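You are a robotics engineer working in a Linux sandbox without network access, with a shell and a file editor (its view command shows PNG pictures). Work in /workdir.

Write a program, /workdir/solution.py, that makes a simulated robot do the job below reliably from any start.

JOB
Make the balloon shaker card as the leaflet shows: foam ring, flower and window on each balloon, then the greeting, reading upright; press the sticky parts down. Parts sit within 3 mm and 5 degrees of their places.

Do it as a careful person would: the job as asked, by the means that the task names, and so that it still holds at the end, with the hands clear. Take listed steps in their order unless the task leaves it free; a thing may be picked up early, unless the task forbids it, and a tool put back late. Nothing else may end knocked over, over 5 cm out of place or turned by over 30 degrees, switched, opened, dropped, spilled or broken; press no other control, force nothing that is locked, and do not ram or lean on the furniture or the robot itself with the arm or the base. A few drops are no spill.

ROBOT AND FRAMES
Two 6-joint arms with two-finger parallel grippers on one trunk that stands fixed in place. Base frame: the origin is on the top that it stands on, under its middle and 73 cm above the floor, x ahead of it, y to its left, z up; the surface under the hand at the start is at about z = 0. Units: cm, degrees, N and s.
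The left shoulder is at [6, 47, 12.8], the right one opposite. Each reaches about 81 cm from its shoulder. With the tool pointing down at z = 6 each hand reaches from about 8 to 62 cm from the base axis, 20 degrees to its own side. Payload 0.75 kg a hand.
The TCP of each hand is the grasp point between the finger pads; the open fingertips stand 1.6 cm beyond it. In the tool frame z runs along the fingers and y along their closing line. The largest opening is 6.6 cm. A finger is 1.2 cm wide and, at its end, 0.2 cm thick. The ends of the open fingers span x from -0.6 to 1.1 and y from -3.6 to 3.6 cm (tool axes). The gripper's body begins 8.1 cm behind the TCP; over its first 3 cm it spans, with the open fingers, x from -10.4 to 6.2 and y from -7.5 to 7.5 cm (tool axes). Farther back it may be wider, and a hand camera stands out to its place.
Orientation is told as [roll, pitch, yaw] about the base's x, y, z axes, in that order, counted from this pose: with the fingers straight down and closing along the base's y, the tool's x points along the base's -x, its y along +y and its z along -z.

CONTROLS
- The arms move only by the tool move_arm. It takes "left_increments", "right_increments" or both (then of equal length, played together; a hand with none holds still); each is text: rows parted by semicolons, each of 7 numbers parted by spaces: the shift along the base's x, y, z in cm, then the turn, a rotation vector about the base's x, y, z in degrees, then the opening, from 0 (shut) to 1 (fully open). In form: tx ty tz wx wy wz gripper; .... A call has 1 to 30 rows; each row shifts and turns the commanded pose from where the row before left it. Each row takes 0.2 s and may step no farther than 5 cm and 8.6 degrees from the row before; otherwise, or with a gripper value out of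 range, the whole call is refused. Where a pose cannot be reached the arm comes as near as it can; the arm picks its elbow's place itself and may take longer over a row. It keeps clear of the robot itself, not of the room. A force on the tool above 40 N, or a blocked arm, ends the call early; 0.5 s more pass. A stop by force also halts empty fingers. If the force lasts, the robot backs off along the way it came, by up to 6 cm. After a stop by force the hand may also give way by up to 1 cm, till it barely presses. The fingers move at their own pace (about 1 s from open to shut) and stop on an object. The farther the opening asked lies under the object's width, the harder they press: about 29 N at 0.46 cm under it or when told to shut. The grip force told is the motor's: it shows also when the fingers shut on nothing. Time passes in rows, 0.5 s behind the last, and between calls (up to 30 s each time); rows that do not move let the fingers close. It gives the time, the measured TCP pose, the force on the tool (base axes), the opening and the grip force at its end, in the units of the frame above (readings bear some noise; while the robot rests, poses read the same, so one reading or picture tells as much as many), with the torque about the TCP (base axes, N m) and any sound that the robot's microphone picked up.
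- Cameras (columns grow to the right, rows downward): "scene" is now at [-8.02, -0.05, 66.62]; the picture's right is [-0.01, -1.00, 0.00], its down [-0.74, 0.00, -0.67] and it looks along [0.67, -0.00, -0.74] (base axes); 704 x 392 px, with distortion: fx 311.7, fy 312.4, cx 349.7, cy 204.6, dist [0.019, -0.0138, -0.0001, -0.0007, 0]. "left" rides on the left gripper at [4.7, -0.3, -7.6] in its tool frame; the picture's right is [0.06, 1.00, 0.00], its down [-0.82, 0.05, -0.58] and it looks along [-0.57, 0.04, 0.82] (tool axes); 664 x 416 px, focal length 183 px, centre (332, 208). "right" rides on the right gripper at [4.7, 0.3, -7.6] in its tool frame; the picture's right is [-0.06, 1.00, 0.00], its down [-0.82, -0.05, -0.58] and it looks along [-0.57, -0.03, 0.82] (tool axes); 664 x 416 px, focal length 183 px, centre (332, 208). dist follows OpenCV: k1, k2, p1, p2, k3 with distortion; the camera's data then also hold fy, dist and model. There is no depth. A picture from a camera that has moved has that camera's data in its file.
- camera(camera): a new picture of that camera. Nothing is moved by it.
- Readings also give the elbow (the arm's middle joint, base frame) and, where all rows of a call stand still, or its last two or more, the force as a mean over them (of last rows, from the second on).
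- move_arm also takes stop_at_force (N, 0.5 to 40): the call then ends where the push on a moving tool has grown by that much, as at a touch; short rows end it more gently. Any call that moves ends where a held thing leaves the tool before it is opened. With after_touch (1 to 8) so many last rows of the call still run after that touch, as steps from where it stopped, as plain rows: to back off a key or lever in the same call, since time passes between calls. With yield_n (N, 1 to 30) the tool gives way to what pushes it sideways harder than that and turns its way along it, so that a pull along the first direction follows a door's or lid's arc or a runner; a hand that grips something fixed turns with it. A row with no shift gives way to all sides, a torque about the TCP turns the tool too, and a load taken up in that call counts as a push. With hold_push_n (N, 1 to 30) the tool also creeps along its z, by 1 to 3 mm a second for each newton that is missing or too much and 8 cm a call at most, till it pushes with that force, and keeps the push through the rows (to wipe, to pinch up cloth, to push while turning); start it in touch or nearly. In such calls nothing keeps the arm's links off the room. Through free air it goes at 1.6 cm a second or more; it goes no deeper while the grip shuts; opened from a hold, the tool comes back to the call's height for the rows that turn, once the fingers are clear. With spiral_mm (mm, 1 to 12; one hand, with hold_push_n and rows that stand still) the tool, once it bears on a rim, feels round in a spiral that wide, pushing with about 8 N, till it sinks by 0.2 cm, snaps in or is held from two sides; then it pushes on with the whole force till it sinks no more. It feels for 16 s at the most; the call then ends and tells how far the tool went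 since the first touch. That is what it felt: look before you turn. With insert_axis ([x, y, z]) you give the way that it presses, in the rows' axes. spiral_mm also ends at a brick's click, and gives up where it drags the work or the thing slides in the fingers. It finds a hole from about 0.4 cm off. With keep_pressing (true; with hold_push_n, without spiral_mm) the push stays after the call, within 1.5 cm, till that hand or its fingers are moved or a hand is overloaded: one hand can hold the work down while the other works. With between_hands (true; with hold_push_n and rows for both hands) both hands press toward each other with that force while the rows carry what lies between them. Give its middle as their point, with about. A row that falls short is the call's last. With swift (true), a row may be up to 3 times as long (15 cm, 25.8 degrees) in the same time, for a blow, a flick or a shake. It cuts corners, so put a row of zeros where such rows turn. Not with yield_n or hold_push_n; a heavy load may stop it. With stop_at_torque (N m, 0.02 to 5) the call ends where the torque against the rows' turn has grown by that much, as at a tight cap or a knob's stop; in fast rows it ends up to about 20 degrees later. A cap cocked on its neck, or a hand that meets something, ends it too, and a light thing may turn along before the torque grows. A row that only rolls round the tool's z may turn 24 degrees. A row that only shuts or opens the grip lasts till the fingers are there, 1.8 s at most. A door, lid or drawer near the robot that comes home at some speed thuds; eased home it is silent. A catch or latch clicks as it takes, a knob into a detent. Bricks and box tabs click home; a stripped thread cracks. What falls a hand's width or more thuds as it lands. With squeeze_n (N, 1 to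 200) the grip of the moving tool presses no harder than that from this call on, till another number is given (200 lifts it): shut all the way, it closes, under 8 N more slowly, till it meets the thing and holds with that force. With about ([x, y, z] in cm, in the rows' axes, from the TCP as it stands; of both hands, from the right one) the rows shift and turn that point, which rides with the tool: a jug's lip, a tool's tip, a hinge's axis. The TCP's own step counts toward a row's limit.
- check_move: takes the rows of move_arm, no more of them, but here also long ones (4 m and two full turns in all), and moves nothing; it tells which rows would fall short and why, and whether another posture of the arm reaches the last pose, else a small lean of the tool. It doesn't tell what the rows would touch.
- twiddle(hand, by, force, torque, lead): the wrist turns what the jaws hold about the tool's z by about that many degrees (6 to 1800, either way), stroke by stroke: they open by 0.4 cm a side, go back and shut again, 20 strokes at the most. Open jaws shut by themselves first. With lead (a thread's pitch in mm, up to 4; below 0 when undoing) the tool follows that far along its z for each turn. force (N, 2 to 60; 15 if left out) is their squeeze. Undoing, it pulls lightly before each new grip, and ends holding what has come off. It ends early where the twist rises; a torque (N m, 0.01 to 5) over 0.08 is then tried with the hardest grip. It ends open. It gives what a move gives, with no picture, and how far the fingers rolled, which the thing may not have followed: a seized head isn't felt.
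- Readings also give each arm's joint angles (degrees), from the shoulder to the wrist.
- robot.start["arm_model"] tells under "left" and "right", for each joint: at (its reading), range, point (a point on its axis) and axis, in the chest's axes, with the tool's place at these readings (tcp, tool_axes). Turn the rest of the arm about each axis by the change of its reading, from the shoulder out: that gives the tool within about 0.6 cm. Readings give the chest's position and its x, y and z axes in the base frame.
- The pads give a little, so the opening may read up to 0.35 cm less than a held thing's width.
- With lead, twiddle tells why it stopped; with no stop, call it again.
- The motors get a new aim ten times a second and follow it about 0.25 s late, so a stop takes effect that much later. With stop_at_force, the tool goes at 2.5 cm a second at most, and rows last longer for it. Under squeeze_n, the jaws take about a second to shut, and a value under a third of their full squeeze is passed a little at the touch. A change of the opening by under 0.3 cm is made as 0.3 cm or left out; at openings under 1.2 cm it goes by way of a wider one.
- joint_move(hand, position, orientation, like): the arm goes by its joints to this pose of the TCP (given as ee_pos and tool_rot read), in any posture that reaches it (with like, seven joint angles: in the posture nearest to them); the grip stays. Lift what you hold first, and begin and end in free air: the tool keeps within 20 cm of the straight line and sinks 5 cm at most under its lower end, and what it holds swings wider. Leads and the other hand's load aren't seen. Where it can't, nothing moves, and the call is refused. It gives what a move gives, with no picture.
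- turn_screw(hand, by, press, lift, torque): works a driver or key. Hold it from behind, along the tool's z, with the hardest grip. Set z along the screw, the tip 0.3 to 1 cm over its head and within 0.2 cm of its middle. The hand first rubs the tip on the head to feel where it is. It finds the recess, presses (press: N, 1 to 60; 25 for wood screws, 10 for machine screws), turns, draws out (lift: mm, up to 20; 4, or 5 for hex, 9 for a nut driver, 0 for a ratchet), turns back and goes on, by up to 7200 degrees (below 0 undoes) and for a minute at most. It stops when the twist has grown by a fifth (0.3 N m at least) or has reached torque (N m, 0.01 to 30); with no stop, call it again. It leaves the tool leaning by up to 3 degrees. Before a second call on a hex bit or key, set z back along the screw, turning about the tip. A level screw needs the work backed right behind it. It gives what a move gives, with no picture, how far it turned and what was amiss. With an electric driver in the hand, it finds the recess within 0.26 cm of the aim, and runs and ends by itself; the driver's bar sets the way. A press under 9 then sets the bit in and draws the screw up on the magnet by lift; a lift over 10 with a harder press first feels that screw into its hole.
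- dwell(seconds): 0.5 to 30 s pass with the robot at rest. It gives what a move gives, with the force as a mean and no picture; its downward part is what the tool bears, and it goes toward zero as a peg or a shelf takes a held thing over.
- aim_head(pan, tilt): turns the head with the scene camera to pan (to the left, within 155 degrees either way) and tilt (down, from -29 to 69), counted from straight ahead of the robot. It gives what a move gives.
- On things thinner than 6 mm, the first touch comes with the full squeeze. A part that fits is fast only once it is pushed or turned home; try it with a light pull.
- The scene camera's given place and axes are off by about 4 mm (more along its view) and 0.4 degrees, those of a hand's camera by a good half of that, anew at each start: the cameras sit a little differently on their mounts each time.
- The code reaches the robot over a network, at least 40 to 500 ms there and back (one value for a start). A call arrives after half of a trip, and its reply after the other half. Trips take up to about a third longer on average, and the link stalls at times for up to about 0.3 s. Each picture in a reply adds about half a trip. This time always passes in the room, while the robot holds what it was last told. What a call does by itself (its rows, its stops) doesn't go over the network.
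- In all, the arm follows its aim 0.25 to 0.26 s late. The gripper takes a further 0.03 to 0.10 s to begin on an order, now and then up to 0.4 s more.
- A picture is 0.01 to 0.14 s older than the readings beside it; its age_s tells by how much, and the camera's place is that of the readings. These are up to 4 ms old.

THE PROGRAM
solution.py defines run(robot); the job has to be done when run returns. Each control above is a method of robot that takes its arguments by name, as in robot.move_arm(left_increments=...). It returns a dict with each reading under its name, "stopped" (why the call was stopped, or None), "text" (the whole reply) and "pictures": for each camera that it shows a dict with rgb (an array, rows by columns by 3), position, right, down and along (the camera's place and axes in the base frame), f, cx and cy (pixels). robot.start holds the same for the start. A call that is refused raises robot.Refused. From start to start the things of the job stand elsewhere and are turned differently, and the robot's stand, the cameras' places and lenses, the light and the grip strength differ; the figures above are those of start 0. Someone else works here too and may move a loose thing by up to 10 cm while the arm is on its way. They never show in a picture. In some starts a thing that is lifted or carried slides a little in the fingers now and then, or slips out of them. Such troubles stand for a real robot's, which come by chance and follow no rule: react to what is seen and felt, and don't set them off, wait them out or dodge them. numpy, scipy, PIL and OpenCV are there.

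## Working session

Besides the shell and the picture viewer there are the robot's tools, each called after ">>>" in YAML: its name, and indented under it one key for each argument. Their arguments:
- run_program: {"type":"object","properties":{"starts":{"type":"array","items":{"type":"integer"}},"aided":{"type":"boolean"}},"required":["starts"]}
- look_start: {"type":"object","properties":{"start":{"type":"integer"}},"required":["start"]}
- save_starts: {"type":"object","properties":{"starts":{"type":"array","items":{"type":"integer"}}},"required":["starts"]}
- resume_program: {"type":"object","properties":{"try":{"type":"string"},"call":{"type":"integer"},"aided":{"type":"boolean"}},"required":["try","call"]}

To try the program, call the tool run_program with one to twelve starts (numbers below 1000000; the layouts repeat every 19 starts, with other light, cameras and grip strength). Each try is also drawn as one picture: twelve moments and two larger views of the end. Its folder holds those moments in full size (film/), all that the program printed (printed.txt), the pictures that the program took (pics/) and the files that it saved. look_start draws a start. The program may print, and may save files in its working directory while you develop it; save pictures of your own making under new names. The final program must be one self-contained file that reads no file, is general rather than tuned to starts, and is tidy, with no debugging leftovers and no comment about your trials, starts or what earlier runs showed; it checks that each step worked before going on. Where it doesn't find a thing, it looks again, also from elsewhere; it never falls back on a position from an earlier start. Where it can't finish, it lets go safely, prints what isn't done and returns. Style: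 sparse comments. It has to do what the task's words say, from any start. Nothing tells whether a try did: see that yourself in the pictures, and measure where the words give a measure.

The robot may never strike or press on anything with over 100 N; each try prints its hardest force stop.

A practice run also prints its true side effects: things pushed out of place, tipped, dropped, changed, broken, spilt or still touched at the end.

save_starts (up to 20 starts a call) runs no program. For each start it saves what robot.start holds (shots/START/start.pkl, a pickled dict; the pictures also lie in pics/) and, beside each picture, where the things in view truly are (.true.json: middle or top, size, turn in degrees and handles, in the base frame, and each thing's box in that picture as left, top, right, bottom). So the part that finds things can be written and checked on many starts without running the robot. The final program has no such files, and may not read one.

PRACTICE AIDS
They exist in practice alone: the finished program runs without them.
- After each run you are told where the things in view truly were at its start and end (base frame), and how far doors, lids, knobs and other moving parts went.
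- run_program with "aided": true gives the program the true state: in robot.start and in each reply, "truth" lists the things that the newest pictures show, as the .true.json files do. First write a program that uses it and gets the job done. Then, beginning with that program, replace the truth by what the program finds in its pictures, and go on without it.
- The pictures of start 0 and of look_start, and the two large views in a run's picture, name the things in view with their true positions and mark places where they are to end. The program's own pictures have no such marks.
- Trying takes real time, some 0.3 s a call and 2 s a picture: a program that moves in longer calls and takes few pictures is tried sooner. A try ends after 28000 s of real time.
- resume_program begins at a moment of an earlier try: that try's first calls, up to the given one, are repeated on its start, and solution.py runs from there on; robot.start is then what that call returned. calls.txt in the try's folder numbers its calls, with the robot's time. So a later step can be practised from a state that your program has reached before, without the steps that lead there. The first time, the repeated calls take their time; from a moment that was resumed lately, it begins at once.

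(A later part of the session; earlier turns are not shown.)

```bash
cd /workdir/dev; cat EXP.py
```

```text
exec(open('/workdir/dev/stucklib.py').read())
table = eval(open('/workdir/dev/VAR.txt').read())
me = np.r_[robot.start['left_ee_pos'][:2], robot.start['right_ee_pos'][:2]]
variant = table[min(table, key=lambda k: norm(me - k))]
job = Job(robot); job.survey()
P = {p.name: p for p in job.board.parts}
real_push = Hand.push
def profile(self, forces):
    q = self.q
    levers = -self.chain.forward(q)[1][2]
    middle, half = self.band(q)
    slack = np.sign(levers) * half * (np.abs(levers) > 0.15)
    self.send([self.chain.forward(q + middle + levers * f / JOINT_STIFFNESS + slack * min(f / 3, 1))[0] for f in forces])
def push(self, force, seconds):
    if variant == 'A': return real_push(self, 14, 12)
    if variant == 'C': real_push(self, 5, 3)
    if variant == 'D': profile(self, [*np.linspace(0, 14, 7), *[14] * 15, *np.linspace(14, 0, 37)])
    return 20
Hand.push = push
names = ['large ring', 'pink window', 'small ring', 'greeting']
for n in names:
    job.persist(P[n], job.mount); job.persist(P[n], job.press)
snap(job, f'carrier {robot.n}')
def state_of(tag, reply):
    tr = reply.get('truth') or []
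    get = lambda w: next((t for t in tr if all(x in t['name'] for x in w.split())), None)
    log('say', tag, [(t['name'][:6], t['centre'], t['tilt']) for t in tr]); log('truth', tag, tr)
    return {n: get(n) for n in names + ['medium ring', 'printed']}
part = P['medium ring']
def carry(part):
    grip = job.approach(part); hand = grip.hand
    job.pick(part, grip)
    home = job.board.home(part); tip = home @ grip.tip
    tip[:3, 3] += home[:3, 3] - (tip @ hand.held)[:3, 3]
    hand.travel(tip); hand.set_opening(2 * part.half - 1.0, 15); hand.inspect()
    tip[:3, 3] += home[:3, 3] - (tip @ hand.held)[:3, 3]
    hand.go(hand.hover(tip, 1.0), speed=1.0)
    hand.settle(tip, 0.15, 0.1, 0.0, sink=0.2)
    return hand
hand = job.persist(part, carry)
tries = []
for force in (4, 8, 12):
    with suppress(Trouble): real_push(hand, force, 2)
    lift_to(hand, 2.9)
    s = state_of('lift', robot.camera(camera=hand.side))
    up = s['printed'] and s['printed']['centre'][2] > 2.05
    tries.append((force, bool(up)))
    if up: break
    lift_to(hand, 1.95)
print('Variant', variant, 'carrier', tries)
hand.load = None
if up:
    p = hand.tip[:3, 3] * [1, 1, 0]; yaw = yaw_of(hand.tip)
    for z, lean in ((6, 0), (15, 0), (18, 40), (19, 78)):
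        with suppress(Trouble): hand.go(level(p + UP * z, yaw, lean), speed=0.8)
    robot.dwell(seconds=3)
    robot.aim_head(pan=0, tilt=50)
    a = state_of('tilted', robot.camera(camera='scene')); b = state_of('tilted hand', robot.camera(camera=hand.side))
    print('Tilted', {n[:6]: (t['centre'][2], t['tilt']) if (t := a[n] or b[n]) else None for n in a})
```

```bash
cd /workdir/dev; cat src/a_geom.py src/b_kit.py src/e_arm.py
```

```text
"""Makes the balloon shaker card: foam rings, flowers, windows, then the greeting.

Lengths are in cm, angles in degrees, forces in N. Poses are 4 x 4 matrices, in the board frame
(under the middle of the cutting mat) unless they belong to an arm.
"""
from contextlib import suppress
from dataclasses import dataclass
from itertools import groupby, product

import cv2
import numpy as np
from scipy.ndimage import gaussian_filter1d
from scipy.optimize import linprog
from scipy.spatial.transform import Rotation


class Trouble(Exception):
    """A step did not work."""


class Slip(Trouble):
    """The fingers felt their load go."""


# ---------------------------------------------------------------- geometry

UP = np.array([0.0, 0.0, 1.0])
inv = np.linalg.inv
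norm = np.linalg.norm


def turn(rotvec):
    return Rotation.from_rotvec(rotvec, degrees=True).as_matrix()


def pose(rot=np.eye(3), pos=(0, 0, 0)):
    out = np.eye(4)
    out[:3, :3], out[:3, 3] = rot, pos
    return out


def flat(pos, yaw=0.0):
    return pose(turn(UP * yaw), pos)


def yaw_of(frame):
    return np.degrees(np.arctan2(-frame[0, 1], frame[1, 1]))


def tilt_of(frame):
    return np.degrees(np.arccos(min(abs(frame[2, 2]), 1.0)))


def apply(frame, points):
    return np.asarray(points) @ frame[:3, :3].T + frame[:3, 3]


def nudge(frame, step):
    """Shifts a frame by step[:3] and turns it in place by step[3:]."""
    return pose(turn(step[3:]) @ frame[:3, :3], frame[:3, 3] + step[:3])


def raised(frame, by):
    return pose(frame[:3, :3], frame[:3, 3] + UP * by)


def at_height(frame, z):
    return raised(frame, z - frame[2, 3])


def levelled(frame, most=0.0):
    """The frame with its tilt cut down to most."""
    axis = np.cross(frame[:3, 2], UP)
    return nudge(frame, np.r_[0, 0, 0, axis / (norm(axis) + 1e-9) * max(tilt_of(frame) - most, 0)])


def apart(a, b):
    return norm((a - b)[:2, 3])


def gap(goal, frame):
    rotvec = Rotation.from_matrix(goal[:3, :3] @ frame[:3, :3].T).as_rotvec(degrees=True)
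    return np.r_[goal[:3, 3] - frame[:3, 3], rotvec]


def wrap(angle, period=360.0):
    return (angle + period / 2) % period - period / 2


# An outline is an array of point pairs: a point on an edge and one just ahead, counterclockwise.

def segment(a, b, step=0.5, trim=0.0):
    a, b = np.array(a, float), np.array(b, float)
    length = norm(b - a)
    count = max(2, round((length - 2 * trim) / step))
    along = trim + (np.arange(count) + 0.5) / count * (length - 2 * trim)
    return a + (along[:, None] + [0, 0.01])[..., None] * (b - a) / length


def rectangle(half, z=0.0, step=0.5, trim=0.0):
    corners = [(half[0] * i, half[1] * j, z) for i, j in ((1, -1), (1, 1), (-1, 1), (-1, -1), (1, -1))]
    return np.concatenate([segment(a, b, step, trim) for a, b in zip(corners, corners[1:])])


def arc(radius, centre=(0, 0, 0), start=0.0, end=360.0, count=72):
    angle = np.radians(start + (np.arange(count)[:, None] + 0.5) / count * (end - start) + [0, 0.3])
    return np.stack([np.cos(angle), np.sin(angle), 0 * angle], -1) * radius + centre


def petals(radius):
    petal = arc(0.3 * radius, (0.7 * radius, 0, 0), -70, 70, 9)
    return np.concatenate([apply(flat((0, 0, 0), angle), petal) for angle in range(0, 360, 45)])


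# ---------------------------------------------------------------- the kit

MAT_Z, CARD_Z, STAND_Z = 1.7, 1.8, 2.6
MAT_HALF = np.array([12.0, 37.0])
CARD_HALF = np.array([6.35, 8.9])
CARD_LIFTED = 0.35
GRID = 2.5
RING_THICK = 0.5
WHITE = (0.11, -0.06)


def tint_of(rgb):
    """Log red/green and log blue/green."""
    logs = np.log(rgb + 10)
    return logs[..., ::2] - logs[..., 1:2]


@dataclass(eq=False)
class Part:
    """A flat part. Its pose is that of its underside's middle; place is where it belongs on the card."""
    name: str
    kind: str
    half: float
    hole: float
    thick: float
    tint: tuple  # against the mat's colour
    place: tuple
    half_length: float = 0.0
    pose: np.ndarray = None
    stand: np.ndarray = None
    astray: bool = False  # it may lie tilted, and on anything
    stuck: bool = False  # it would not come off the card

    @property
    def reach(self):
        return max(self.half, self.half_length)

    @property
    def sticky(self):
        return self.kind != "flower"

    @property
    def period(self):
        """The turn after which the part looks the same; None if it is round."""
        return {"flower": 45.0, "greeting": 360.0}.get(self.kind)

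    def outline(self):
        if self.kind == "greeting":
            return rectangle((self.half, self.half_length), step=0.2, trim=0.1)
        if self.kind == "flower":
            return petals(self.half)
        return np.concatenate([arc(self.half), arc(self.hole)[:, ::-1]])

    def rim(self):
        return self.outline()[:, 0] if self.kind == "greeting" else arc(self.half, count=24)[:, 0]

    def beyond(self, xy):
        """How far points lie outside the part's rim."""
        if self.kind == "greeting":
            return (np.abs(xy) - (self.half, self.half_length)).max(-1)
        return norm(xy, axis=-1) - self.half * (0.93 if self.kind == "flower" else 1)

    def depth(self, xy):
        """How far points lie outside the part's coloured face."""
        return np.maximum(self.beyond(xy), self.hole - norm(xy, axis=-1)) if self.hole else self.beyond(xy)

    def covers(self, xy):
        return (self.depth(xy) if self.kind == "ring" else self.beyond(xy)) < 0

    def likeness(self, rgb):
        """From 0 to 1: how much of the part's colour there is in balanced pixels."""
        tint, own = tint_of(rgb), np.array(self.tint, np.float32)
        if self.kind == "ring":
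            return np.exp(-np.square(tint - own).sum(-1) / (2 * 0.07 ** 2)) * np.clip(rgb.mean(-1) / 65 - 2, 0.3, 1)
        along, aside = tint @ own / (own @ own), tint @ (own[::-1] * [-1, 1]) / (own @ own)
        return np.clip(1.3 * (along - 1.5 * np.abs(aside)) - 0.1, 0, 1).astype(np.float32)


def kit():
    """The parts, in the leaflet's order."""
    pink, teal, orange = (2.0, 5.3), (2.9, -0.7), (1.5, -5.8)
    return [
        Part("large ring", "ring", 2.8, 2.26, RING_THICK, WHITE, (*pink, 0)),
        Part("medium ring", "ring", 2.4, 1.86, RING_THICK, WHITE, (*teal, 0)),
        Part("small ring", "ring", 2.0, 1.46, RING_THICK, WHITE, (*orange, 0)),
        Part("gold flower", "flower", 1.6, 0.53, 0.3, (0.31, -1.2), (*pink, 0)),
        Part("purple flower", "flower", 1.25, 0.42, 0.3, (0.47, 0.62), (*teal, 0)),
        Part("red flower", "flower", 0.9, 0.3, 0.3, (1.1, 0.05), (*orange, 0)),
        Part("pink window", "window", 2.9, 2.24, 0.12, (0.8, 0.33), (*pink, RING_THICK)),
        Part("teal window", "window", 2.5, 1.85, 0.12, (-0.85, 0.0), (*teal, RING_THICK)),
        Part("orange window", "window", 2.1, 1.43, 0.12, (0.57, -0.85), (*orange, RING_THICK)),
        Part("greeting", "greeting", 0.9, 0.0, 0.3, (-0.12, 0.52), (-4.4, 0.0, 0), half_length=4.2),
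    ]


def grid_lines():
    x, y = MAT_HALF - 1
    xs = np.r_[-x, np.arange(-(x // GRID), x // GRID + 1) * GRID, x]
    ys = np.r_[-y, np.arange(-(y // GRID), y // GRID + 1) * GRID, y]
    return np.concatenate([segment((v, -y, MAT_Z), (v, y, MAT_Z), 0.62) for v in xs] +
                          [segment((-x, v, MAT_Z), (x, v, MAT_Z), 0.62) for v in ys])


MAT_GRID = grid_lines()
MAT_RIM = rectangle(MAT_HALF, MAT_Z, 0.6)
CARD_RIM = rectangle(CARD_HALF, 0.0, 0.3, 0.3)


# ---------------------------------------------------------------- arms

DOWN = np.diag([-1.0, 1.0, -1.0])
TIP = pose(pos=(0.25, 0.0, 1.6))  # middle of the fingertips' ends in the tool frame
MAX_OPENING = 6.6
JOINTS = [0, 1, 3, 4, 5, 6]
JOINT_PLAY = np.array([0.14, 0.85, 0.33, 0.12, 0.17, 0.11])  # half the dead band that friction leaves
JOINT_SCATTER = np.array([0.06, 0.13, 0.2, 0.11, 0.2, 0.1])
JOINT_STIFFNESS = np.array([7.0, 7.0, 8.0, 3.0, 3.0, 3.0])  # N cm per square degree
SHOULDER = [1]
LEVEL_JOINTS = [0, 3, 4, 5]  # these hardly change the fingertips' height


def level(pos, yaw, lean=0.0):
    """A pose of the fingertips: pointing down, leaning outward about their closing line."""
    return pose(turn(UP * yaw) @ turn([0, -lean, 0]) @ DOWN, pos)


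def eased(count):
    return 1 - np.linspace(1, 0, count + 1)[1:] ** 1.4


class Chain:
    """Kinematics of one arm, from its joints to the fingertips."""

    def __init__(self, model, chest):
        self.at = np.array(model["at"])[JOINTS]
        self.range = np.array(model["range"])[JOINTS]
        self.points = apply(chest, np.array(model["point"])[JOINTS])
        axes = np.array(model["axis"])[JOINTS] @ chest[:3, :3].T
        self.axes = axes / norm(axes, axis=1, keepdims=True)
        tool = pose(Rotation.from_matrix(np.transpose(model["tool_axes"])).as_matrix(), model["tcp"])
        self.end = chest @ tool @ TIP

    def forward(self, q):
        frame, axes, points = np.eye(4), [], []
        for rot, axis, point in zip(turn(self.axes * (q - self.at)[:, None]), self.axes, self.points):
            axes.append(frame[:3, :3] @ axis)
            points.append(apply(frame, point))
            frame = frame @ pose(rot, point - rot @ point)
        end = frame @ self.end
        return end, np.vstack([np.radians(np.cross(axes, end[:3, 3] - points).T), np.transpose(axes)])

    def inverse(self, goal, q):
        for _ in range(30):
            end, jacobian = self.forward(q)
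            change = np.linalg.solve(jacobian.T @ jacobian + 1e-5 * np.eye(6), jacobian.T @ gap(goal, end))
            q = q + change / max(1.0, np.abs(change).max() / 15)
            if np.abs(change).max() < 1e-3:
                break
        return q

    def reaches(self, goal, q):
        """Whether a pose can be had with the elbow well bent and no joint near its stop."""
        q = self.inverse(goal, q)
        return (norm(gap(goal, self.forward(q)[0])) < 0.05 and q[2] > 44
                and (np.abs(q - self.range.mean(1)) < np.diff(self.range)[:, 0] / 2 - 5).all())


class Arm:
    """Moves the fingertips by the arm's readings, leading each joint by the play that its friction leaves."""

    def __init__(self, robot, side):
        self.robot, self.side = robot, side
        start = robot.start
        self.chain = Chain(start["arm_model"][side], pose(np.transpose(start["chest axes"]), start["chest position"]))
        self.read(start)
        self.aim = self.end
        self.grip = min(self.width / MAX_OPENING, 1.0)
        self.bands = np.column_stack([np.zeros(6), JOINT_PLAY])
        self.doubt = np.array([np.diag([0.3 + play, 0.2 * play]) ** 2 for play in JOINT_PLAY])

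    def read(self, reply):
        rot = Rotation.from_euler("xyz", reply[self.side + "_tool_rot"], degrees=True).as_matrix() @ DOWN
        self.end = pose(rot, reply[self.side + "_ee_pos"]) @ TIP
        q = np.array(reply[self.side + "_joint angles"])[JOINTS]
        end, jacobian = self.chain.forward(q)
        weight = jacobian.T / np.square([0.02, 0.02, 0.02, 0.08, 0.08, 0.08])
        self.q = q + np.linalg.solve(weight @ jacobian + np.eye(6) / 0.06 ** 2, weight @ gap(self.end, end))
        self.width = reply[self.side + "_gripper_width"]
        self.squeeze = reply[self.side + "_finger_force"]
        self.force = np.array(reply.get(self.side + "_mean force", reply[self.side + "_wrist_force"]))

    def send(self, aims, **options):
        rows, still = [], all(aim is self.aim for aim in aims)
        for aim in aims:
            step = gap(aim @ inv(TIP), self.aim @ inv(TIP))
            count = int(max(norm(step[:3]) / 4.9, norm(step[3:]) / 8.4)) + 1
            rows += [" ".join(f"{v:.4f}" for v in (*step / count, self.grip))] * count
            self.aim = aim
        for first in range(0, len(rows), 30):
            reply = self.robot.move_arm(**{self.side + "_increments": ";".join(rows[first:first + 30])}, **options)
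            self.read(reply)
            log("move", self.side, self.aim, reply)
            if reply["stopped"]:
                if not still:
                    self.resume()
                raise (Slip if "held thing" in reply["stopped"] else Trouble)(reply["stopped"])

    def swing(self, goal):
        """Moves by the joints to a pose in free air, after which the commanded pose is known exactly."""
        tool = goal @ inv(TIP)
        angles = Rotation.from_matrix(tool[:3, :3] @ DOWN).as_euler("xyz", degrees=True)
        like = np.insert(self.chain.inverse(goal, self.q), 2, 0.0)
        self.read(self.robot.joint_move(hand=self.side, position=tool[:3, 3].tolist(), orientation=angles.tolist(),
                                        like=like.tolist()))
        self.aim = goal

    def resume(self):
        """Gives the arm a known aim where it stands, after a call that ended early."""
        self.aim = self.end
        with suppress(self.robot.Refused):
            self.swing(self.chain.forward(self.q + self.band(self.q)[0])[0])

    def band(self, q):
        """Middle and half width of each joint's dead band; the shoulder's grows with its load."""
        return self.bands[:, 0], self.bands[:, 1] + 0.6 * np.sin(np.radians(q[1])) * np.eye(6)[1]

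    def follow(self, path, free=True):
        """Runs the joints through a path and leaves them free of strain; in free air it learns their play."""
        start, last = self.q, self.chain.inverse(self.aim, self.q)
        ways = np.sign(np.diff(path, axis=0, prepend=[start]))
        middle, half = self.band(start)
        aims = list(np.linspace(last, start + middle + ways[0] * half * 0.9, 4)[1:])
        for q, way in zip(path, ways):
            middle, half = self.band(q)
            aims.append(q + middle + way * half)
        aims += [aims[-1], aims[-1], q + middle]
        moving = ways.any(0)
        self.send([self.chain.forward(np.where(moving, aim, last))[0] for aim in aims])
        log("learn", self.side, start, q, self.q, way, aims[-2] - self.q, self.bands.copy(), None, free)
        self.doubt += np.diag([0.008, 0.003]) ** 2 * (np.abs(q - start).max() + 3) ** 2
        for j in np.flatnonzero(moving & free):
            row = np.array([1, way[j]])
            gain = self.doubt[j] @ row / (row @ self.doubt[j] @ row + JOINT_SCATTER[j] ** 2)
            self.bands[j] += gain * np.clip(q[j] - self.q[j], -1.5, 1.5)
            self.doubt[j] -= np.outer(gain, row @ self.doubt[j])
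        self.bands[:, 0] += 0.5 * (q - self.q) * (~moving & free)

    def move(self, goal, speed):
        """Goes along a straight line, at speed cm a row."""
        q, path = self.q, []
        origin, total = self.chain.forward(q)[0], gap(goal, self.end)
        for share in eased(int(max(norm(total[:3]) / speed, norm(total[3:]) / 7) * 1.4) + 3):
            q = self.chain.inverse(nudge(origin, total * share), q)
            path.append(q)
        if norm(gap(nudge(origin, total), self.chain.forward(q)[0])) > 0.5:
            raise Trouble(f"the {self.side} arm cannot reach that far")
        self.follow(np.array(path))

    def trim(self, step, joints, free=True):
        """Makes a short step with those of the joints whose help outweighs their scatter."""
        tolerance = np.array([0.05, 0.05, 0.1, 1.5, 1.5, 0.6])
        jacobian, step = self.chain.forward(self.q)[1] / tolerance[:, None], step / tolerance
        options = []
        for mask in list(product((False, True), repeat=len(joints)))[1:]:
            chosen, change = np.compress(mask, joints), np.zeros(6)
            change[chosen] = np.linalg.lstsq(jacobian[:, chosen], step, rcond=None)[0]
            scatter = np.square(jacobian * JOINT_SCATTER)[:, chosen].sum()
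            options.append((np.square(step - jacobian @ change).sum() + 0.5 * scatter, change))
        change = min(options, key=lambda option: option[0])[1]
        with suppress(Slip):
            self.follow(self.q + np.outer(eased(3 + int(np.abs(change).max() * 1.5)), change), free)

    def shoulder_step(self, rise):
        """How the fingertips move when the shoulder alone raises them by so much."""
        column = self.chain.forward(self.q)[1][:, SHOULDER[0]]
        return column * rise / column[2]

    def push(self, force, seconds):
        """Bears straight down with about this force; returns the force felt."""
        q = self.q
        levers = -self.chain.forward(q)[1][2]
        middle, half = self.band(q)
        slack = np.sign(levers) * half * (np.abs(levers) > 0.15)

        def bear(forces):
            leads = [levers * f / JOINT_STIFFNESS + slack * min(f / 3, 1) for f in forces]
            self.send([self.chain.forward(q + middle + lead)[0] for lead in leads])

        bear([*np.linspace(0, force, 7), *[force] * 3])
        self.read(self.robot.dwell(seconds=seconds))
        felt = self.force[2]
        bear(np.linspace(force, 0, 4))
        return felt

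    def set_opening(self, width, squeeze=200):
        self.grip = min(width / MAX_OPENING, 1.0)
        with suppress(Slip):
            self.send([self.aim] * 2, squeeze_n=squeeze)
```

```bash
cd /workdir/dev; cat src/f_hand.py; cat stucklib.py
```

```text
TRAVEL_Z = 6.0
FINGER_SHADE = np.array([(0.49, 0, 0), (1.3, 1.94, -4), (1.3, 30, -4), (-9, 30, -7), (-9, 0, -7),
                         (-2.6, 0.3, -6), (-0.49, 0, 0)])


def finger_edges(width):
    edge = np.concatenate([segment((1.04, 1.36, -2.69), (0.49, 0.168, 0), 0.2, 0.3),
                           segment((0.49, 0, 0), (-0.49, 0, 0), 0.07, 0.15),
                           segment((-0.49, 0, 0), (-1.45, 0.268, -2.69), 0.2, 0.3)]) + [0, width / 2, 0]
    return np.concatenate([edge, edge[:, ::-1] * [1, -1, 1]])


class Hand(Arm):
    """An arm guided by its camera, which tells how far the fingertips truly are from their reading."""

    def __init__(self, robot, side, board):
        super().__init__(robot, side)
        self.board = board
        self.outward = 1 if side == "left" else -1
        self.rest = level((30, 40 * self.outward, 24), -45 * self.outward)
        self.rest_q = self.chain.inverse(self.rest, self.q)
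        self.parked = False
        self.error = np.zeros(6)
        self.mount = inv(self.end) @ camera_pose(robot.start["pictures"][side])
        self.calibrated = False
        self.load = None
        self.held = None  # the load's pose between the fingertips
        self.source = None  # where the fingertips took it up

    @property
    def tip(self):
        return nudge(inv(self.board.frame) @ self.end, self.error)

    def reading_for(self, tip):
        return self.board.frame @ nudge(tip, -self.error)

    def reaches(self, tip):
        return all(self.chain.reaches(self.reading_for(at_height(tip, z)), self.rest_q) for z in (tip[2, 3], TRAVEL_Z))

    def go(self, tip, speed=3.0):
        for _ in range(6):
            try:
                return self.move(self.reading_for(tip), speed)
            except Slip:
                if self.load:
                    self.inspect()
        raise Trouble("the load keeps slipping")

    def rise(self, z=TRAVEL_Z):
        if self.tip[2, 3] < z - 0.7:
            self.go(at_height(self.tip, z), speed=0.8)

    def park(self):
        if not self.parked:
            if self.end[2, 3] < 18:
                self.rise()
                self.move(nudge(at_height(self.end, 14), np.r_[-2, 6 * self.outward, 0, 0, 0, 0]), 3.0)
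            self.swing(self.rest)
            self.parked = True

    def travel(self, tip):
        """Goes over the things on the board to a place above tip."""
        if self.parked:
            self.parked = False
            self.go(nudge(at_height(tip, 12), np.r_[-1, 4 * self.outward, 0, 0, 0, 0]), speed=4.0)
            if not self.calibrated:
                self.calibrate()
        if apart(tip, self.tip) > 1.5 or self.tip[2, 3] > TRAVEL_Z:
            self.rise()
            self.go(at_height(tip, TRAVEL_Z))
        elif norm(gap(tip, self.tip)[3:]) > 10:
            self.go(at_height(tip, self.tip[2, 3]))

    def wring(self, angle):
        """Turns the fingers where they stand; goes on where a call ends early."""
        goal = yaw_of(self.tip) + angle
        for _ in range(4):
            remaining = wrap(goal - yaw_of(self.tip))
            if abs(remaining) > 4:
                self.trim(np.r_[0, 0, 0, UP * remaining], LEVEL_JOINTS, free=False)

    def let_go(self):
        """Opens and rises; what may still be in the fingers is first brought back to where it was taken up."""
        if self.parked:
            return
        if self.load:
            self.load.pose, self.load = self.tip @ self.held, None
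            if self.width > 0.5 and norm(gap(self.source, self.tip)[:3]) > 1.5:
                with suppress(Trouble, self.robot.Refused):
                    self.rise()
                    self.travel(self.source)
                    self.go(raised(self.source, 0.9), speed=1.0)
        with suppress(Trouble, self.robot.Refused):
            self.set_opening(self.width + 0.7)
            self.rise()

    def picture(self):
        return self.robot.camera(camera=self.side)["pictures"][self.side]

    def calibrate(self):
        """Finds where the camera sits on the hand, from the outline of the open fingers."""
        self.set_opening(MAX_OPENING)
        view = View(self.picture(), self.mount)
        edges = finger_edges(self.width), dark_rim, lambda points, step: view.project(points, nudge(self.mount, step))
        step, seen, found = align(view, [edges], [0.3, 0.3, 0.3, 0.25, 0.25, 0.25], [24, 16, 8, 4, 2, 2])
        log("calib", self.side, step, seen, found)
        if found[0] < 0.7 * seen[0]:
            raise Trouble(f"the {self.side} camera does not show the fingers clearly")
        self.mount, self.calibrated = nudge(self.mount, step), True
        self.track(view)

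    def look(self):
        return self.track(View(self.picture(), self.mount))

    def track(self, view):
        view.camera = self.tip @ self.mount
        for side in (1, -1):
            view.hide(apply(self.tip, (FINGER_SHADE + [0, self.width / 2, 0]) * [1, side, 1]))
        free = view.free.copy()
        if self.load:
            view.hide(apply(self.tip @ self.held, self.load.rim()), 6)
        log("pre", self.side, cv2.imencode(".jpg", view.rgb.astype(np.uint8), [1, 85])[1], view.camera, self.mount, self.width, self.robot.last.get("truth"), self.board.card, self.load and self.load.name, self.held, state(self.board))
        self.board.track(view)
        view.free = free
        self.error = gap(view.camera @ inv(self.mount), inv(self.board.frame) @ self.end)
        log("look", self.side, self.tip, self.error, self.board.card)
        return view

    def inspect(self):
        """Measures how the load sits between the fingers."""
        view, part = self.look(), self.load
        part.pose = self.tip @ self.held
        if self.squeeze < 0.3 or (part.kind != "ring" and self.width < 2 * part.half - 0.8):
            raise Trouble("it has slipped from the fingers")
        squash = max(1 - (self.width + 0.05) / (2 * part.half), 0) * (part.kind == "ring")
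        prior = [0.3, 0.1, 0.15, 1.5, 5, 5 if part.period else FIXED]
        axes = flat((0, 0, 0), yaw_of(self.tip))[:3, :3]
        found, _ = find_part(view, part, part.pose[:3, 3], (1.2, 1.2), 10.0, yaw_of(part.pose) + np.arange(-20, 21, 4))
        if part.kind != "greeting":
            found = on_petals(view, part, pose(part.pose[:3, :3], found[:3, 3]))
        same, slid = (fit_part(view, part, guess, prior, WIDE_REACHES, squash, axes) for guess in (part.pose, found))
        fitted, share = slid if slid[1] > same[1] + 0.03 else same
        log("part", part.name, "held", fitted, slid[1] - same[1], share)
        if share > 0.35:
            self.held, part.pose = inv(self.tip) @ fitted, fitted
        elif part.kind != "ring":  # white foam hardly shows over the white card
            raise Trouble("it does not sit right in the fingers")

    def miss(self, goal):
        """The way to a pose, as a step in the base frame."""
        return (gap(goal, self.tip).reshape(2, 3) @ self.board.frame[:3, :3].T).ravel()

    def settle(self, goal, width, height, room, sink=0.0):
        """Brings the fingertips within width and height of a goal that has so much room under it.

        The shoulder sees to the height and the other joints to the rest, which is always put right first.
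        They may end lower by sink, and stay where they are if they touch down within it.
        """
        extra = 0.0
        for attempt in range(18):
            miss, slack = self.miss(goal), 1 + attempt / 15
            above = -miss[2]
            there, touching = -sink - height * slack < above < height * slack, above + room < 0.06
            aside = miss * [1, 1, 0, 1, 1, 1] if there else miss - self.shoulder_step(miss[2])
            slack *= 2.5 if touching else 1
            off = norm(aside[:2]) > width * slack + 0.15 * max(above - 0.3, 0) or abs(aside[5]) > slack
            log("say", "  settle", aside, above)
            if off and not touching:
                self.trim(aside, LEVEL_JOINTS)
            elif off and not (there and sink):
                self.trim(self.shoulder_step(0.3), SHOULDER, free=False)
            elif there:
                break
            else:
                drop = above - 0.25 if above > 0.6 and room < 0.5 else above + np.sign(above) * extra
                self.trim(self.shoulder_step(-drop), SHOULDER, free=room + min(above, above - drop) > 0.1)
                stuck = abs(self.miss(goal)[2] + above) < 0.04
                if stuck and 0 < above < 0.25 - room:
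                    break
                extra = min(extra + 0.1, 0.3) * stuck

    def hover(self, goal, height):
        """The pose from which the shoulder alone lowers the fingertips onto goal."""
        return nudge(goal, (self.shoulder_step(height).reshape(2, 3) @ self.board.frame[:3, :3]).ravel())
def fresh(robot, start, busy='right'):
    now = robot.start
    robot.start = pickle.load(open(f'/workdir/shots/{start}/start.pkl', 'rb'))
    job = Job(robot)
    job.survey_view = job.board.find(robot.start['pictures']['scene'])
    for part in reversed(job.board.parts):
        part.pose, s = find_part(job.survey_view, part, UP * STAND_Z, MAT_HALF - 1, 5.0)
        job.survey_view.hide(apply(part.pose, part.rim()))
    r = robot.dwell(seconds=0.5)
    for h in job.hands:
        h.read(r); h.grip = min(h.width / MAX_OPENING, 1)
        if h.side == busy: h.resume()
        else: h.aim, h.parked = h.rest, True
    return job
def T(hand, tag, *words):
    with suppress(Trouble): hand.look()
    tr = hand.robot.last.get('truth') or []
    out = [(t['name'][:6], t['centre'], t['yaw'], t['tilt']) for t in tr if any(w in t['name'] for w in words)]
    print(tag, 'w %.2f f %.1f tipz %.2f off %.2f' % (hand.width, hand.squeeze, hand.tip[2, 3], hand.board.card_off), out)
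    return {o[0]: o[1:] for o in out}
def lift_to(hand, z):
    for _ in range(3):
        with suppress(Trouble): hand.trim(hand.shoulder_step(z - hand.tip[2, 3]), SHOULDER, free=False)
        if abs(hand.tip[2, 3] - z) < 0.12: break
def take(job, part, words):
    grip = job.approach(part); hand = grip.hand
    hand.go(hand.hover(grip.on(part), 1.0), speed=1.0)
    job.locate(hand.look(), part, 0.5)
    print('est', part.pose[:3, 3] - job.board.home(part)[:3, 3], job.misfit(part))
    hand.settle(grip.on(part), 0.1, 0.09, 0.15)
    T(hand, 'down', *words)
    hand.set_opening(2 * part.half - RING_SQUASH if part.kind == 'ring' else 0, SQUEEZE)
    T(hand, 'closed', *words)
    return hand
```

```bash
cd /workdir/dev; cat src/g_job.py
```

```text
# ---------------------------------------------------------------- the job

GRIP_HEIGHT = {"ring": 0.15, "flower": 0.07, "window": -0.24, "greeting": 0.07}  # fingertips over the underside
GRIP_LEEWAY = {"ring": 0.15, "flower": 0.03, "window": 0.08, "greeting": 0.08}  # how much higher they may be
SQUEEZE, RING_SQUASH = 4.0, 0.3
PEEL_SQUEEZE, PEEL_SQUASH = 15.0, 1.1
RELEASE_GAP = 0.4
PRESS_FORCE, PRESS_SECONDS = 14.0, 12.0
SETTING_SECONDS = 30.0
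PLACE_TOLERANCE, TURN_TOLERANCE = 0.3, 5.0
ATTEMPTS = 7
LEANS = range(0, 36, 4)


@dataclass
class Grip:
    """A way to take a part."""
    hand: Hand
    heading: float  # the part's yaw, as far as its symmetry allows
    tip: np.ndarray  # the fingertips in the part's frame
    opening: float = MAX_OPENING

    def on(self, part):
        spin = self.heading - yaw_of(part.pose)
        spin -= wrap(spin, part.period) if part.period else 0
        return levelled(part.pose, 25) @ flat((0, 0, 0), spin) @ self.tip


class Job:
    def __init__(self, robot):
        self.robot = robot
        self.board = Board()
        self.hands = [Hand(robot, side, self.board) for side in ("left", "right")]
        self.done = set()

    def use(self, hand):
        for other in self.hands:
            if other is not hand:
                other.park()

    def by_distance(self, frame):
        where = apply(self.board.frame, frame[:3, 3])
        return sorted(self.hands, key=lambda hand: norm(where - hand.chain.points[0]))

    def twist(self, part):
        """The turn that the part needs on its way to the card."""
        return wrap(yaw_of(self.board.card) - yaw_of(part.pose), part.period) if part.period else 0.0

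    def misfit(self, part):
        """How far the part lies from its place, as a share of what is allowed."""
        home = self.board.home(part)
        return max(apart(part.pose, home) / PLACE_TOLERANCE, abs(self.twist(part)) / TURN_TOLERANCE,
                   tilt_of(part.pose) / (2 * TURN_TOLERANCE))

    def compromise(self, part):
        """Half the offset of a window that lies on its ring, since the ring may come along when it is moved."""
        offset = (part.pose - self.board.home(part))[:3, 3] * [1, 1, 0]
        return offset / 2 * (part.kind == "window" and norm(offset) < 0.5)

    def lay_flat(self, part):
        """Takes a part near its place to lie level there."""
        part.pose, part.astray = at_height(levelled(part.pose), self.board.home(part)[2, 3]), False

    # ------------------------------------------------------------ finding

    def overviews(self):
        """Views of the scene camera from several directions, with the card masked."""
        for pan, tilt in ((0, 58), (18, 52), (-18, 52), (0, 45)):
            self.use(None)
            self.robot.aim_head(pan=pan, tilt=tilt)
            with suppress(Trouble):
                view = self.board.find(self.robot.camera(camera="scene")["pictures"]["scene"])
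                view.hide(apply(self.board.card, CARD_RIM[:, 0]))
                yield view

    def survey(self):
        """Finds the parts, the white rings last, which are the easiest to mistake."""
        for view in self.overviews():
            for part in reversed(self.board.parts):
                if part.pose is None or part.astray:
                    part.pose, score = find_part(view, part, UP * STAND_Z, MAT_HALF - 1, 5.0)
                    log("say", "survey", part.name, part.pose[:3, 3], score)
                    part.astray = score < 0.17
                if not part.astray:
                    view.hide(apply(part.pose, part.rim()))
            if not any(part.astray for part in self.board.parts):
                break
        if self.board.card is None:
            raise Trouble("the mat with the card is not in sight")

    def locate(self, view, part, span):
        """Measures a part that lies near its last known pose."""
        if part.astray:
            fitted, share = self.board.recognise(view, part, part.pose[:3, 3], span)
        else:
            yaws = yaw_of(part.pose) + np.arange(-12.0, 13.0, 4.0)
            guess, _ = find_part(view, part, part.pose[:3, 3], (span, span), 10.0, yaws)
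            fitted, share = fit_part(view, part, on_petals(view, part, guess), LEVEL_PRIOR)
        log("part", part.name, "astray" if part.astray else "lie", fitted, 0, share)
        if share < (0.25 if part.stand is not None and not part.astray else 0.36):
            raise Trouble("it is not where it was expected")
        part.pose = fitted
        if part.kind == "greeting" and share > 0.7 and reads_backward(view, part):
            part.pose = fitted @ flat((0, 0, 0), 180)

    def look_at(self, spot):
        """A view of a spot on the board, through the open fingers of the nearest hand."""
        for lean, hand in product(LEANS, self.by_distance(flat(spot))):
            tip = level((*spot[:2], TRAVEL_Z), -67.5 * hand.outward, lean)
            if hand.reaches(tip):
                self.use(hand)
                hand.rise()
                hand.travel(tip)
                hand.set_opening(MAX_OPENING)
                return hand.look()
        raise Trouble("it lies out of reach")

    def whereabouts(self, part):
        """Where to look for a part: back along its way, where the scene camera suspects it, then on the card."""
        last = part.pose[:3, 3]
        origin = last if part.stand is None else part.stand[:3, 3]
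        yield from np.linspace(last, origin, 1 + round(norm((last - origin)[:2]) / 6))
        ruled_out = [apply(other.pose, other.rim()) for other in self.board.parts if not other.astray]
        for view in self.overviews():
            for outline in ruled_out:
                view.hide(outline)
            suspect, _ = find_part(view, part, UP * (MAT_Z + STAND_Z) / 2, MAT_HALF, 5.0)
            ruled_out.append(apply(suspect, part.rim()))
            yield suspect[:3, 3]
        yield from apply(self.board.card, list(product((-3, 3), (-6, 0, 6), (0,))))

    def search(self, part):
        """Finds a part that has been dropped or moved."""
        best = 0.3, None
        for spot in self.whereabouts(part):
            with suppress(Trouble):
                view = self.look_at(spot)
                for offset in product((0, -4, 4), (0, -4, 4), (0,)):
                    found, share = self.board.recognise(view, part, spot + offset, 2.2)
                    best = max(best, (share, found), key=lambda option: option[0])
            log("say", "search", part.name, spot, best[0], best[1] is not None and best[1][:3, 3])
            if best[0] > 0.55:
                break
        if best[1] is None:
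            raise Trouble("it is nowhere to be seen")
        part.pose = best[1]
        if self.misfit(part) < 1.5:
            self.lay_flat(part)
        self.locate(self.look_at(part.pose[:3, 3]), part, 1.0)

    # ------------------------------------------------------------ handling

    def crowding(self, part, grip):
        """How deep the fingers would stand in other things, point by point."""
        inner, outer = part.half - 0.05, grip.opening / 2
        section = [(inner, 0), ((inner + outer) / 2, 0), (outer, 0), (outer + 0.25, 0), (outer + 0.4, -0.45)]
        points = [(x, side * y, z) for x, side, (y, z) in product(np.linspace(-0.55, 0.55, 5), (1, -1), section)]
        points = apply(grip.on(part), points)
        return np.maximum(self.board.surface(points, part) - points[:, 2], 0)

    def grips(self, part):
        """The grips with which a hand can take a part to its place, the most upright first."""
        if part.kind == "greeting":
            angles, spins, shifts = (90, -90), (0,), (0, 1.5, -1.5)
        else:
            angles, spins, shifts = (67.5, 90, 45), (0, 45, -45, 90, -90), (0, 0.25, -0.25)
        home = self.board.home(part)
        for lean, spin, angle, hand in product(LEANS, spins, angles, self.by_distance(part.pose)):
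            heading = yaw_of(home) - self.twist(part) + spin
            # Leaning fingers hold the part near their lowest corners.
            tip = level(UP * GRIP_HEIGHT[part.kind], -hand.outward * angle, lean)
            tip = tip @ pose(pos=(-0.35 * min(lean / 20, 1), 0, 0))
            if hand.reaches(home @ tip) and hand.reaches(Grip(hand, heading, tip).on(part)):
                for spread, shift in product((1.2, 0.7, 0.35), shifts):
                    shifted = flat(turn(UP * yaw_of(tip))[:, 0] * shift) @ tip
                    yield Grip(hand, heading, shifted, min(2 * part.half + spread, MAX_OPENING))

    def plan(self, part):
        """The first grip that leaves the fingers clear of other things, or else the least crowded."""
        options = []
        for grip in self.grips(part):
            depths = self.crowding(part, grip)
            lift = min(depths.max(), GRIP_LEEWAY[part.kind])
            grip.tip = raised(grip.tip, lift)
            options.append((np.maximum(depths - lift, 0).mean(), grip))
            if options[-1][0] == 0:
                break
        if not options:
            raise Trouble("no hand can take it to its place")
        log("plan", part.name, min(options, key=lambda option: option[0]), len(options))
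        return min(options, key=lambda option: option[0])[1]

    def approach(self, part):
        """Plans a grip and brings its hand over the part, anew if the part lies otherwise than was thought."""
        for _ in range(3):
            grip, thought = self.plan(part), part.pose
            self.use(grip.hand)
            grip.hand.travel(grip.on(part))
            grip.hand.set_opening(grip.opening)
            self.locate(grip.hand.look(), part, 2.0 if part.stand is None else 1.0)
            if abs(wrap(yaw_of(part.pose) - yaw_of(thought))) < 90 and not (
                    part.astray and apart(part.pose, thought) > 0.3):
                break
        if part.stand is None and abs(part.pose[2, 3] - STAND_Z) < 0.1:
            part.stand = part.pose
        grip.hand.go(grip.hand.hover(grip.on(part), 1.0), speed=1.0)
        self.locate(grip.hand.look(), part, 0.5)
        return grip

    def pick(self, part, grip):
        hand, tip = grip.hand, grip.on(part)
        ends = apply(tip, list(product((-0.5, 0.5), (-grip.opening / 2, grip.opening / 2), (0,))))
        room = max((ends[:, 2] - self.board.surface(ends, part)).min(), 0)
        hand.settle(tip, min(0.1, (grip.opening - 2 * part.half) / 6), 0.06 if room < 0.1 else 0.09, room)

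        hand.set_opening(2 * part.half - RING_SQUASH if part.kind == "ring" else 0, SQUEEZE)
        log("say", "closed", hand.width)
        if abs(hand.width - 2 * part.half) > 0.5:
            raise Trouble("the fingers have missed it")
        if not part.period:
            part.pose = part.pose @ flat((0, 0, 0), yaw_of(hand.tip) - yaw_of(part.pose))
        hand.load, hand.held = part, inv(hand.tip) @ raised(part.pose, 0.12 * (part.kind == "ring"))
        hand.held[1, 3] = 0
        hand.source = hand.tip
        if self.board.on_card(part.pose[:3, 3], part.half):
            self.peel(part, hand)
        else:
            hand.rise()
            hand.inspect()

    def peel(self, part, hand):
        """Lifts a part a little off the card; a ring, or what has stuck before, is first twisted free."""
        if part.kind == "ring":
            hand.set_opening(2 * part.half - PEEL_SQUASH, PEEL_SQUEEZE)
        if part.kind == "ring" or part.stuck:
            hand.wring(15)
        hand.go(raised(hand.tip, 1.1), speed=0.8)
        hand.inspect()
        log("say", "peel", part.stuck, self.board.card_off)
        if self.board.card_off > CARD_LIFTED:
            hand.settle(pose(hand.tip[:3, :3], hand.source[:3, 3]), 0.08, 0.15, 0.1)
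            hand.load, part.stuck = None, True
            raise Trouble("the card comes up with it")

    def place(self, part, grip, offset):
        """Lets a part go from just above its place plus offset, so that nothing sticks before it is checked."""
        hand = grip.hand

        def goal():
            home = self.board.home(part)
            tip = home @ grip.tip
            if part.period:
                tip = flat((0, 0, 0), wrap(yaw_of(home) - yaw_of(tip @ hand.held), part.period)) @ tip
            tip[:3, 3] += home[:3, 3] + offset - (tip @ hand.held)[:3, 3]
            sag = home[2, 3] - apply(tip @ hand.held, part.rim())[:, 2].min()
            floor = CARD_Z + (RING_THICK - 0.25 if part.kind == "flower" else 0)
            return raised(tip, RELEASE_GAP + max(floor - apply(tip, (0.49, 0, 0))[2], sag - 0.05, 0))

        if apart(goal(), hand.tip) > 1.5 or norm(gap(goal(), hand.tip)[3:]) > 10:
            hand.rise()
            hand.travel(goal())
            hand.inspect()
            if self.board.card_off > 1:
                raise Trouble("the card is not where it was")
            hand.go(hand.hover(goal(), 1.0), speed=1.0)
        hand.settle(hand.hover(goal(), 0.35), 0.12, 0.2, RELEASE_GAP + 0.35, sink=0.3)
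        hand.inspect()
        for _ in range(4):
            hand.settle(goal(), 0.07, 0.14, RELEASE_GAP, sink=RELEASE_GAP)
            hand.inspect()
            miss = hand.miss(goal())
            log("say", "down", miss)
            landed = miss[2] > RELEASE_GAP - 0.08
            # Lifting a sticky part that has touched down would pull at what lies under it.
            if (norm(miss[:2]) < 0.13 and abs(miss[5]) < 2.5) or (landed and part.sticky):
                break
            if landed:
                hand.trim(hand.shoulder_step(RELEASE_GAP), SHOULDER, free=False)
        self.lay_flat(part)
        hand.set_opening(2 * part.half + (0.3 if part.kind == "flower" else 0.7))
        hand.load = None
        hand.rise(4.5)
        self.locate(hand.look(), part, 0.8)
        log("say", "PLACED", part.name, apart(part.pose, self.board.home(part)), self.twist(part))

    def press(self, part):
        """Presses a sticky part down, with both fingertips over its foam."""
        hand = self.by_distance(part.pose)[0]
        yaw, opening = (0, 6.2) if part.kind == "greeting" else (-90 * hand.outward, 2 * part.hole + 0.3)

        def goal():
            return level(part.pose[:3, 3] + UP * (part.thick + 0.1), yaw_of(self.board.card) + yaw)

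        self.use(hand)
        hand.travel(goal())
        hand.go(hand.hover(goal(), 1.4), speed=1.5)
        hand.set_opening(opening)
        self.locate(hand.look(), part, 0.5)
        hand.settle(goal(), 0.1, 0.1, 0.1)
        force = hand.push(PRESS_FORCE, PRESS_SECONDS)
        log("say", "PRESS", part.name, force)
        hand.rise(4.2)
        if force < PRESS_FORCE - 2:
            raise Trouble("the press was too light")

    def persist(self, part, step):
        """Repeats a step that fails, each time with empty hands and after a search for the part."""
        for _ in range(ATTEMPTS):
            try:
                if self.board.card_off > 1:
                    next(self.overviews(), None)
                if part.astray:
                    self.search(part)
                return step(part)
            except (Trouble, self.robot.Refused) as trouble:
                print(f"{part.name}: {trouble}")
                log("say", "TROUBLE", part.name, str(trouble))
                part.astray = True
                for hand in self.hands:
                    hand.let_go()
        raise Trouble(f"the {part.name} could not be mounted")

    def mount(self, part):
        """Brings a part to its place, and takes it up again while a close look shows it amiss."""
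        for allowed in (1, 1) if part.stuck else (0.85, 0.9, 0.95, 0.95):
            if self.misfit(part) < allowed:
                break
            grip = self.approach(part)
            if self.misfit(part) < allowed:
                grip.hand.rise()
                break
            offset = self.compromise(part)
            self.pick(part, grip)
            self.place(part, grip, offset)
        if self.misfit(part) > 2:
            raise Trouble("it does not stay in its place")
        self.lay_flat(part)

    def note(self, part):
        """Records whether a mounted part lies right; returns its misfit."""
        misfit = np.inf if part.astray else self.misfit(part)
        (self.done.add if misfit < 1 else self.done.discard)(part)
        return misfit

    def review(self, parts):
        """Looks again at mounted parts; returns those to be mounted anew."""
        for part in sorted(parts, key=lambda part: part.place[1]):
            try:
                self.locate(self.look_at(part.pose[:3, 3]), part, 0.8)
            except Trouble:
                part.astray = True
            log("say", "DONE", part.name, self.note(part))
        return [part for part in parts if self.note(part) > (1.25 if part.sticky else 1)]

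    def complete(self, parts, around=()):
        """Does one step of the leaflet, and checks its parts and those around them."""
        todo = parts
        for _ in range(3):
            for part in todo:
                self.persist(part, self.mount)
                if part.sticky:
                    self.persist(part, self.press)
                self.note(part)
            todo = self.review([*around, *parts])
            if not todo:
                return

    def run(self):
        self.survey()
        rings, flowers, windows, greeting = (list(parts) for _, parts in groupby(self.board.parts, lambda p: p.kind))
        self.complete(rings)
        self.complete(flowers, around=rings)
        self.complete(windows)
        self.complete(greeting)
        self.review(flowers + windows)
        self.use(None)
        self.robot.dwell(seconds=SETTING_SECONDS)

    def finish(self):
        """Lets go, takes the hands away and tells how the card stands."""
        for hand in self.hands:
            hand.let_go()
        for hand in sorted(self.hands, key=lambda hand: hand.tip[2, 3]):
            with suppress(Trouble, self.robot.Refused):
                hand.park()
        undone = [part.name for part in self.board.parts if part not in self.done]
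        print("Not in place: " + ", ".join(undone) if undone else "The card is finished.")


def run(robot):
    job = Job(robot)
    try:
        job.run()
    except (Trouble, robot.Refused) as trouble:
        print(f"Stopped: {trouble}")
    finally:
        job.finish()
```

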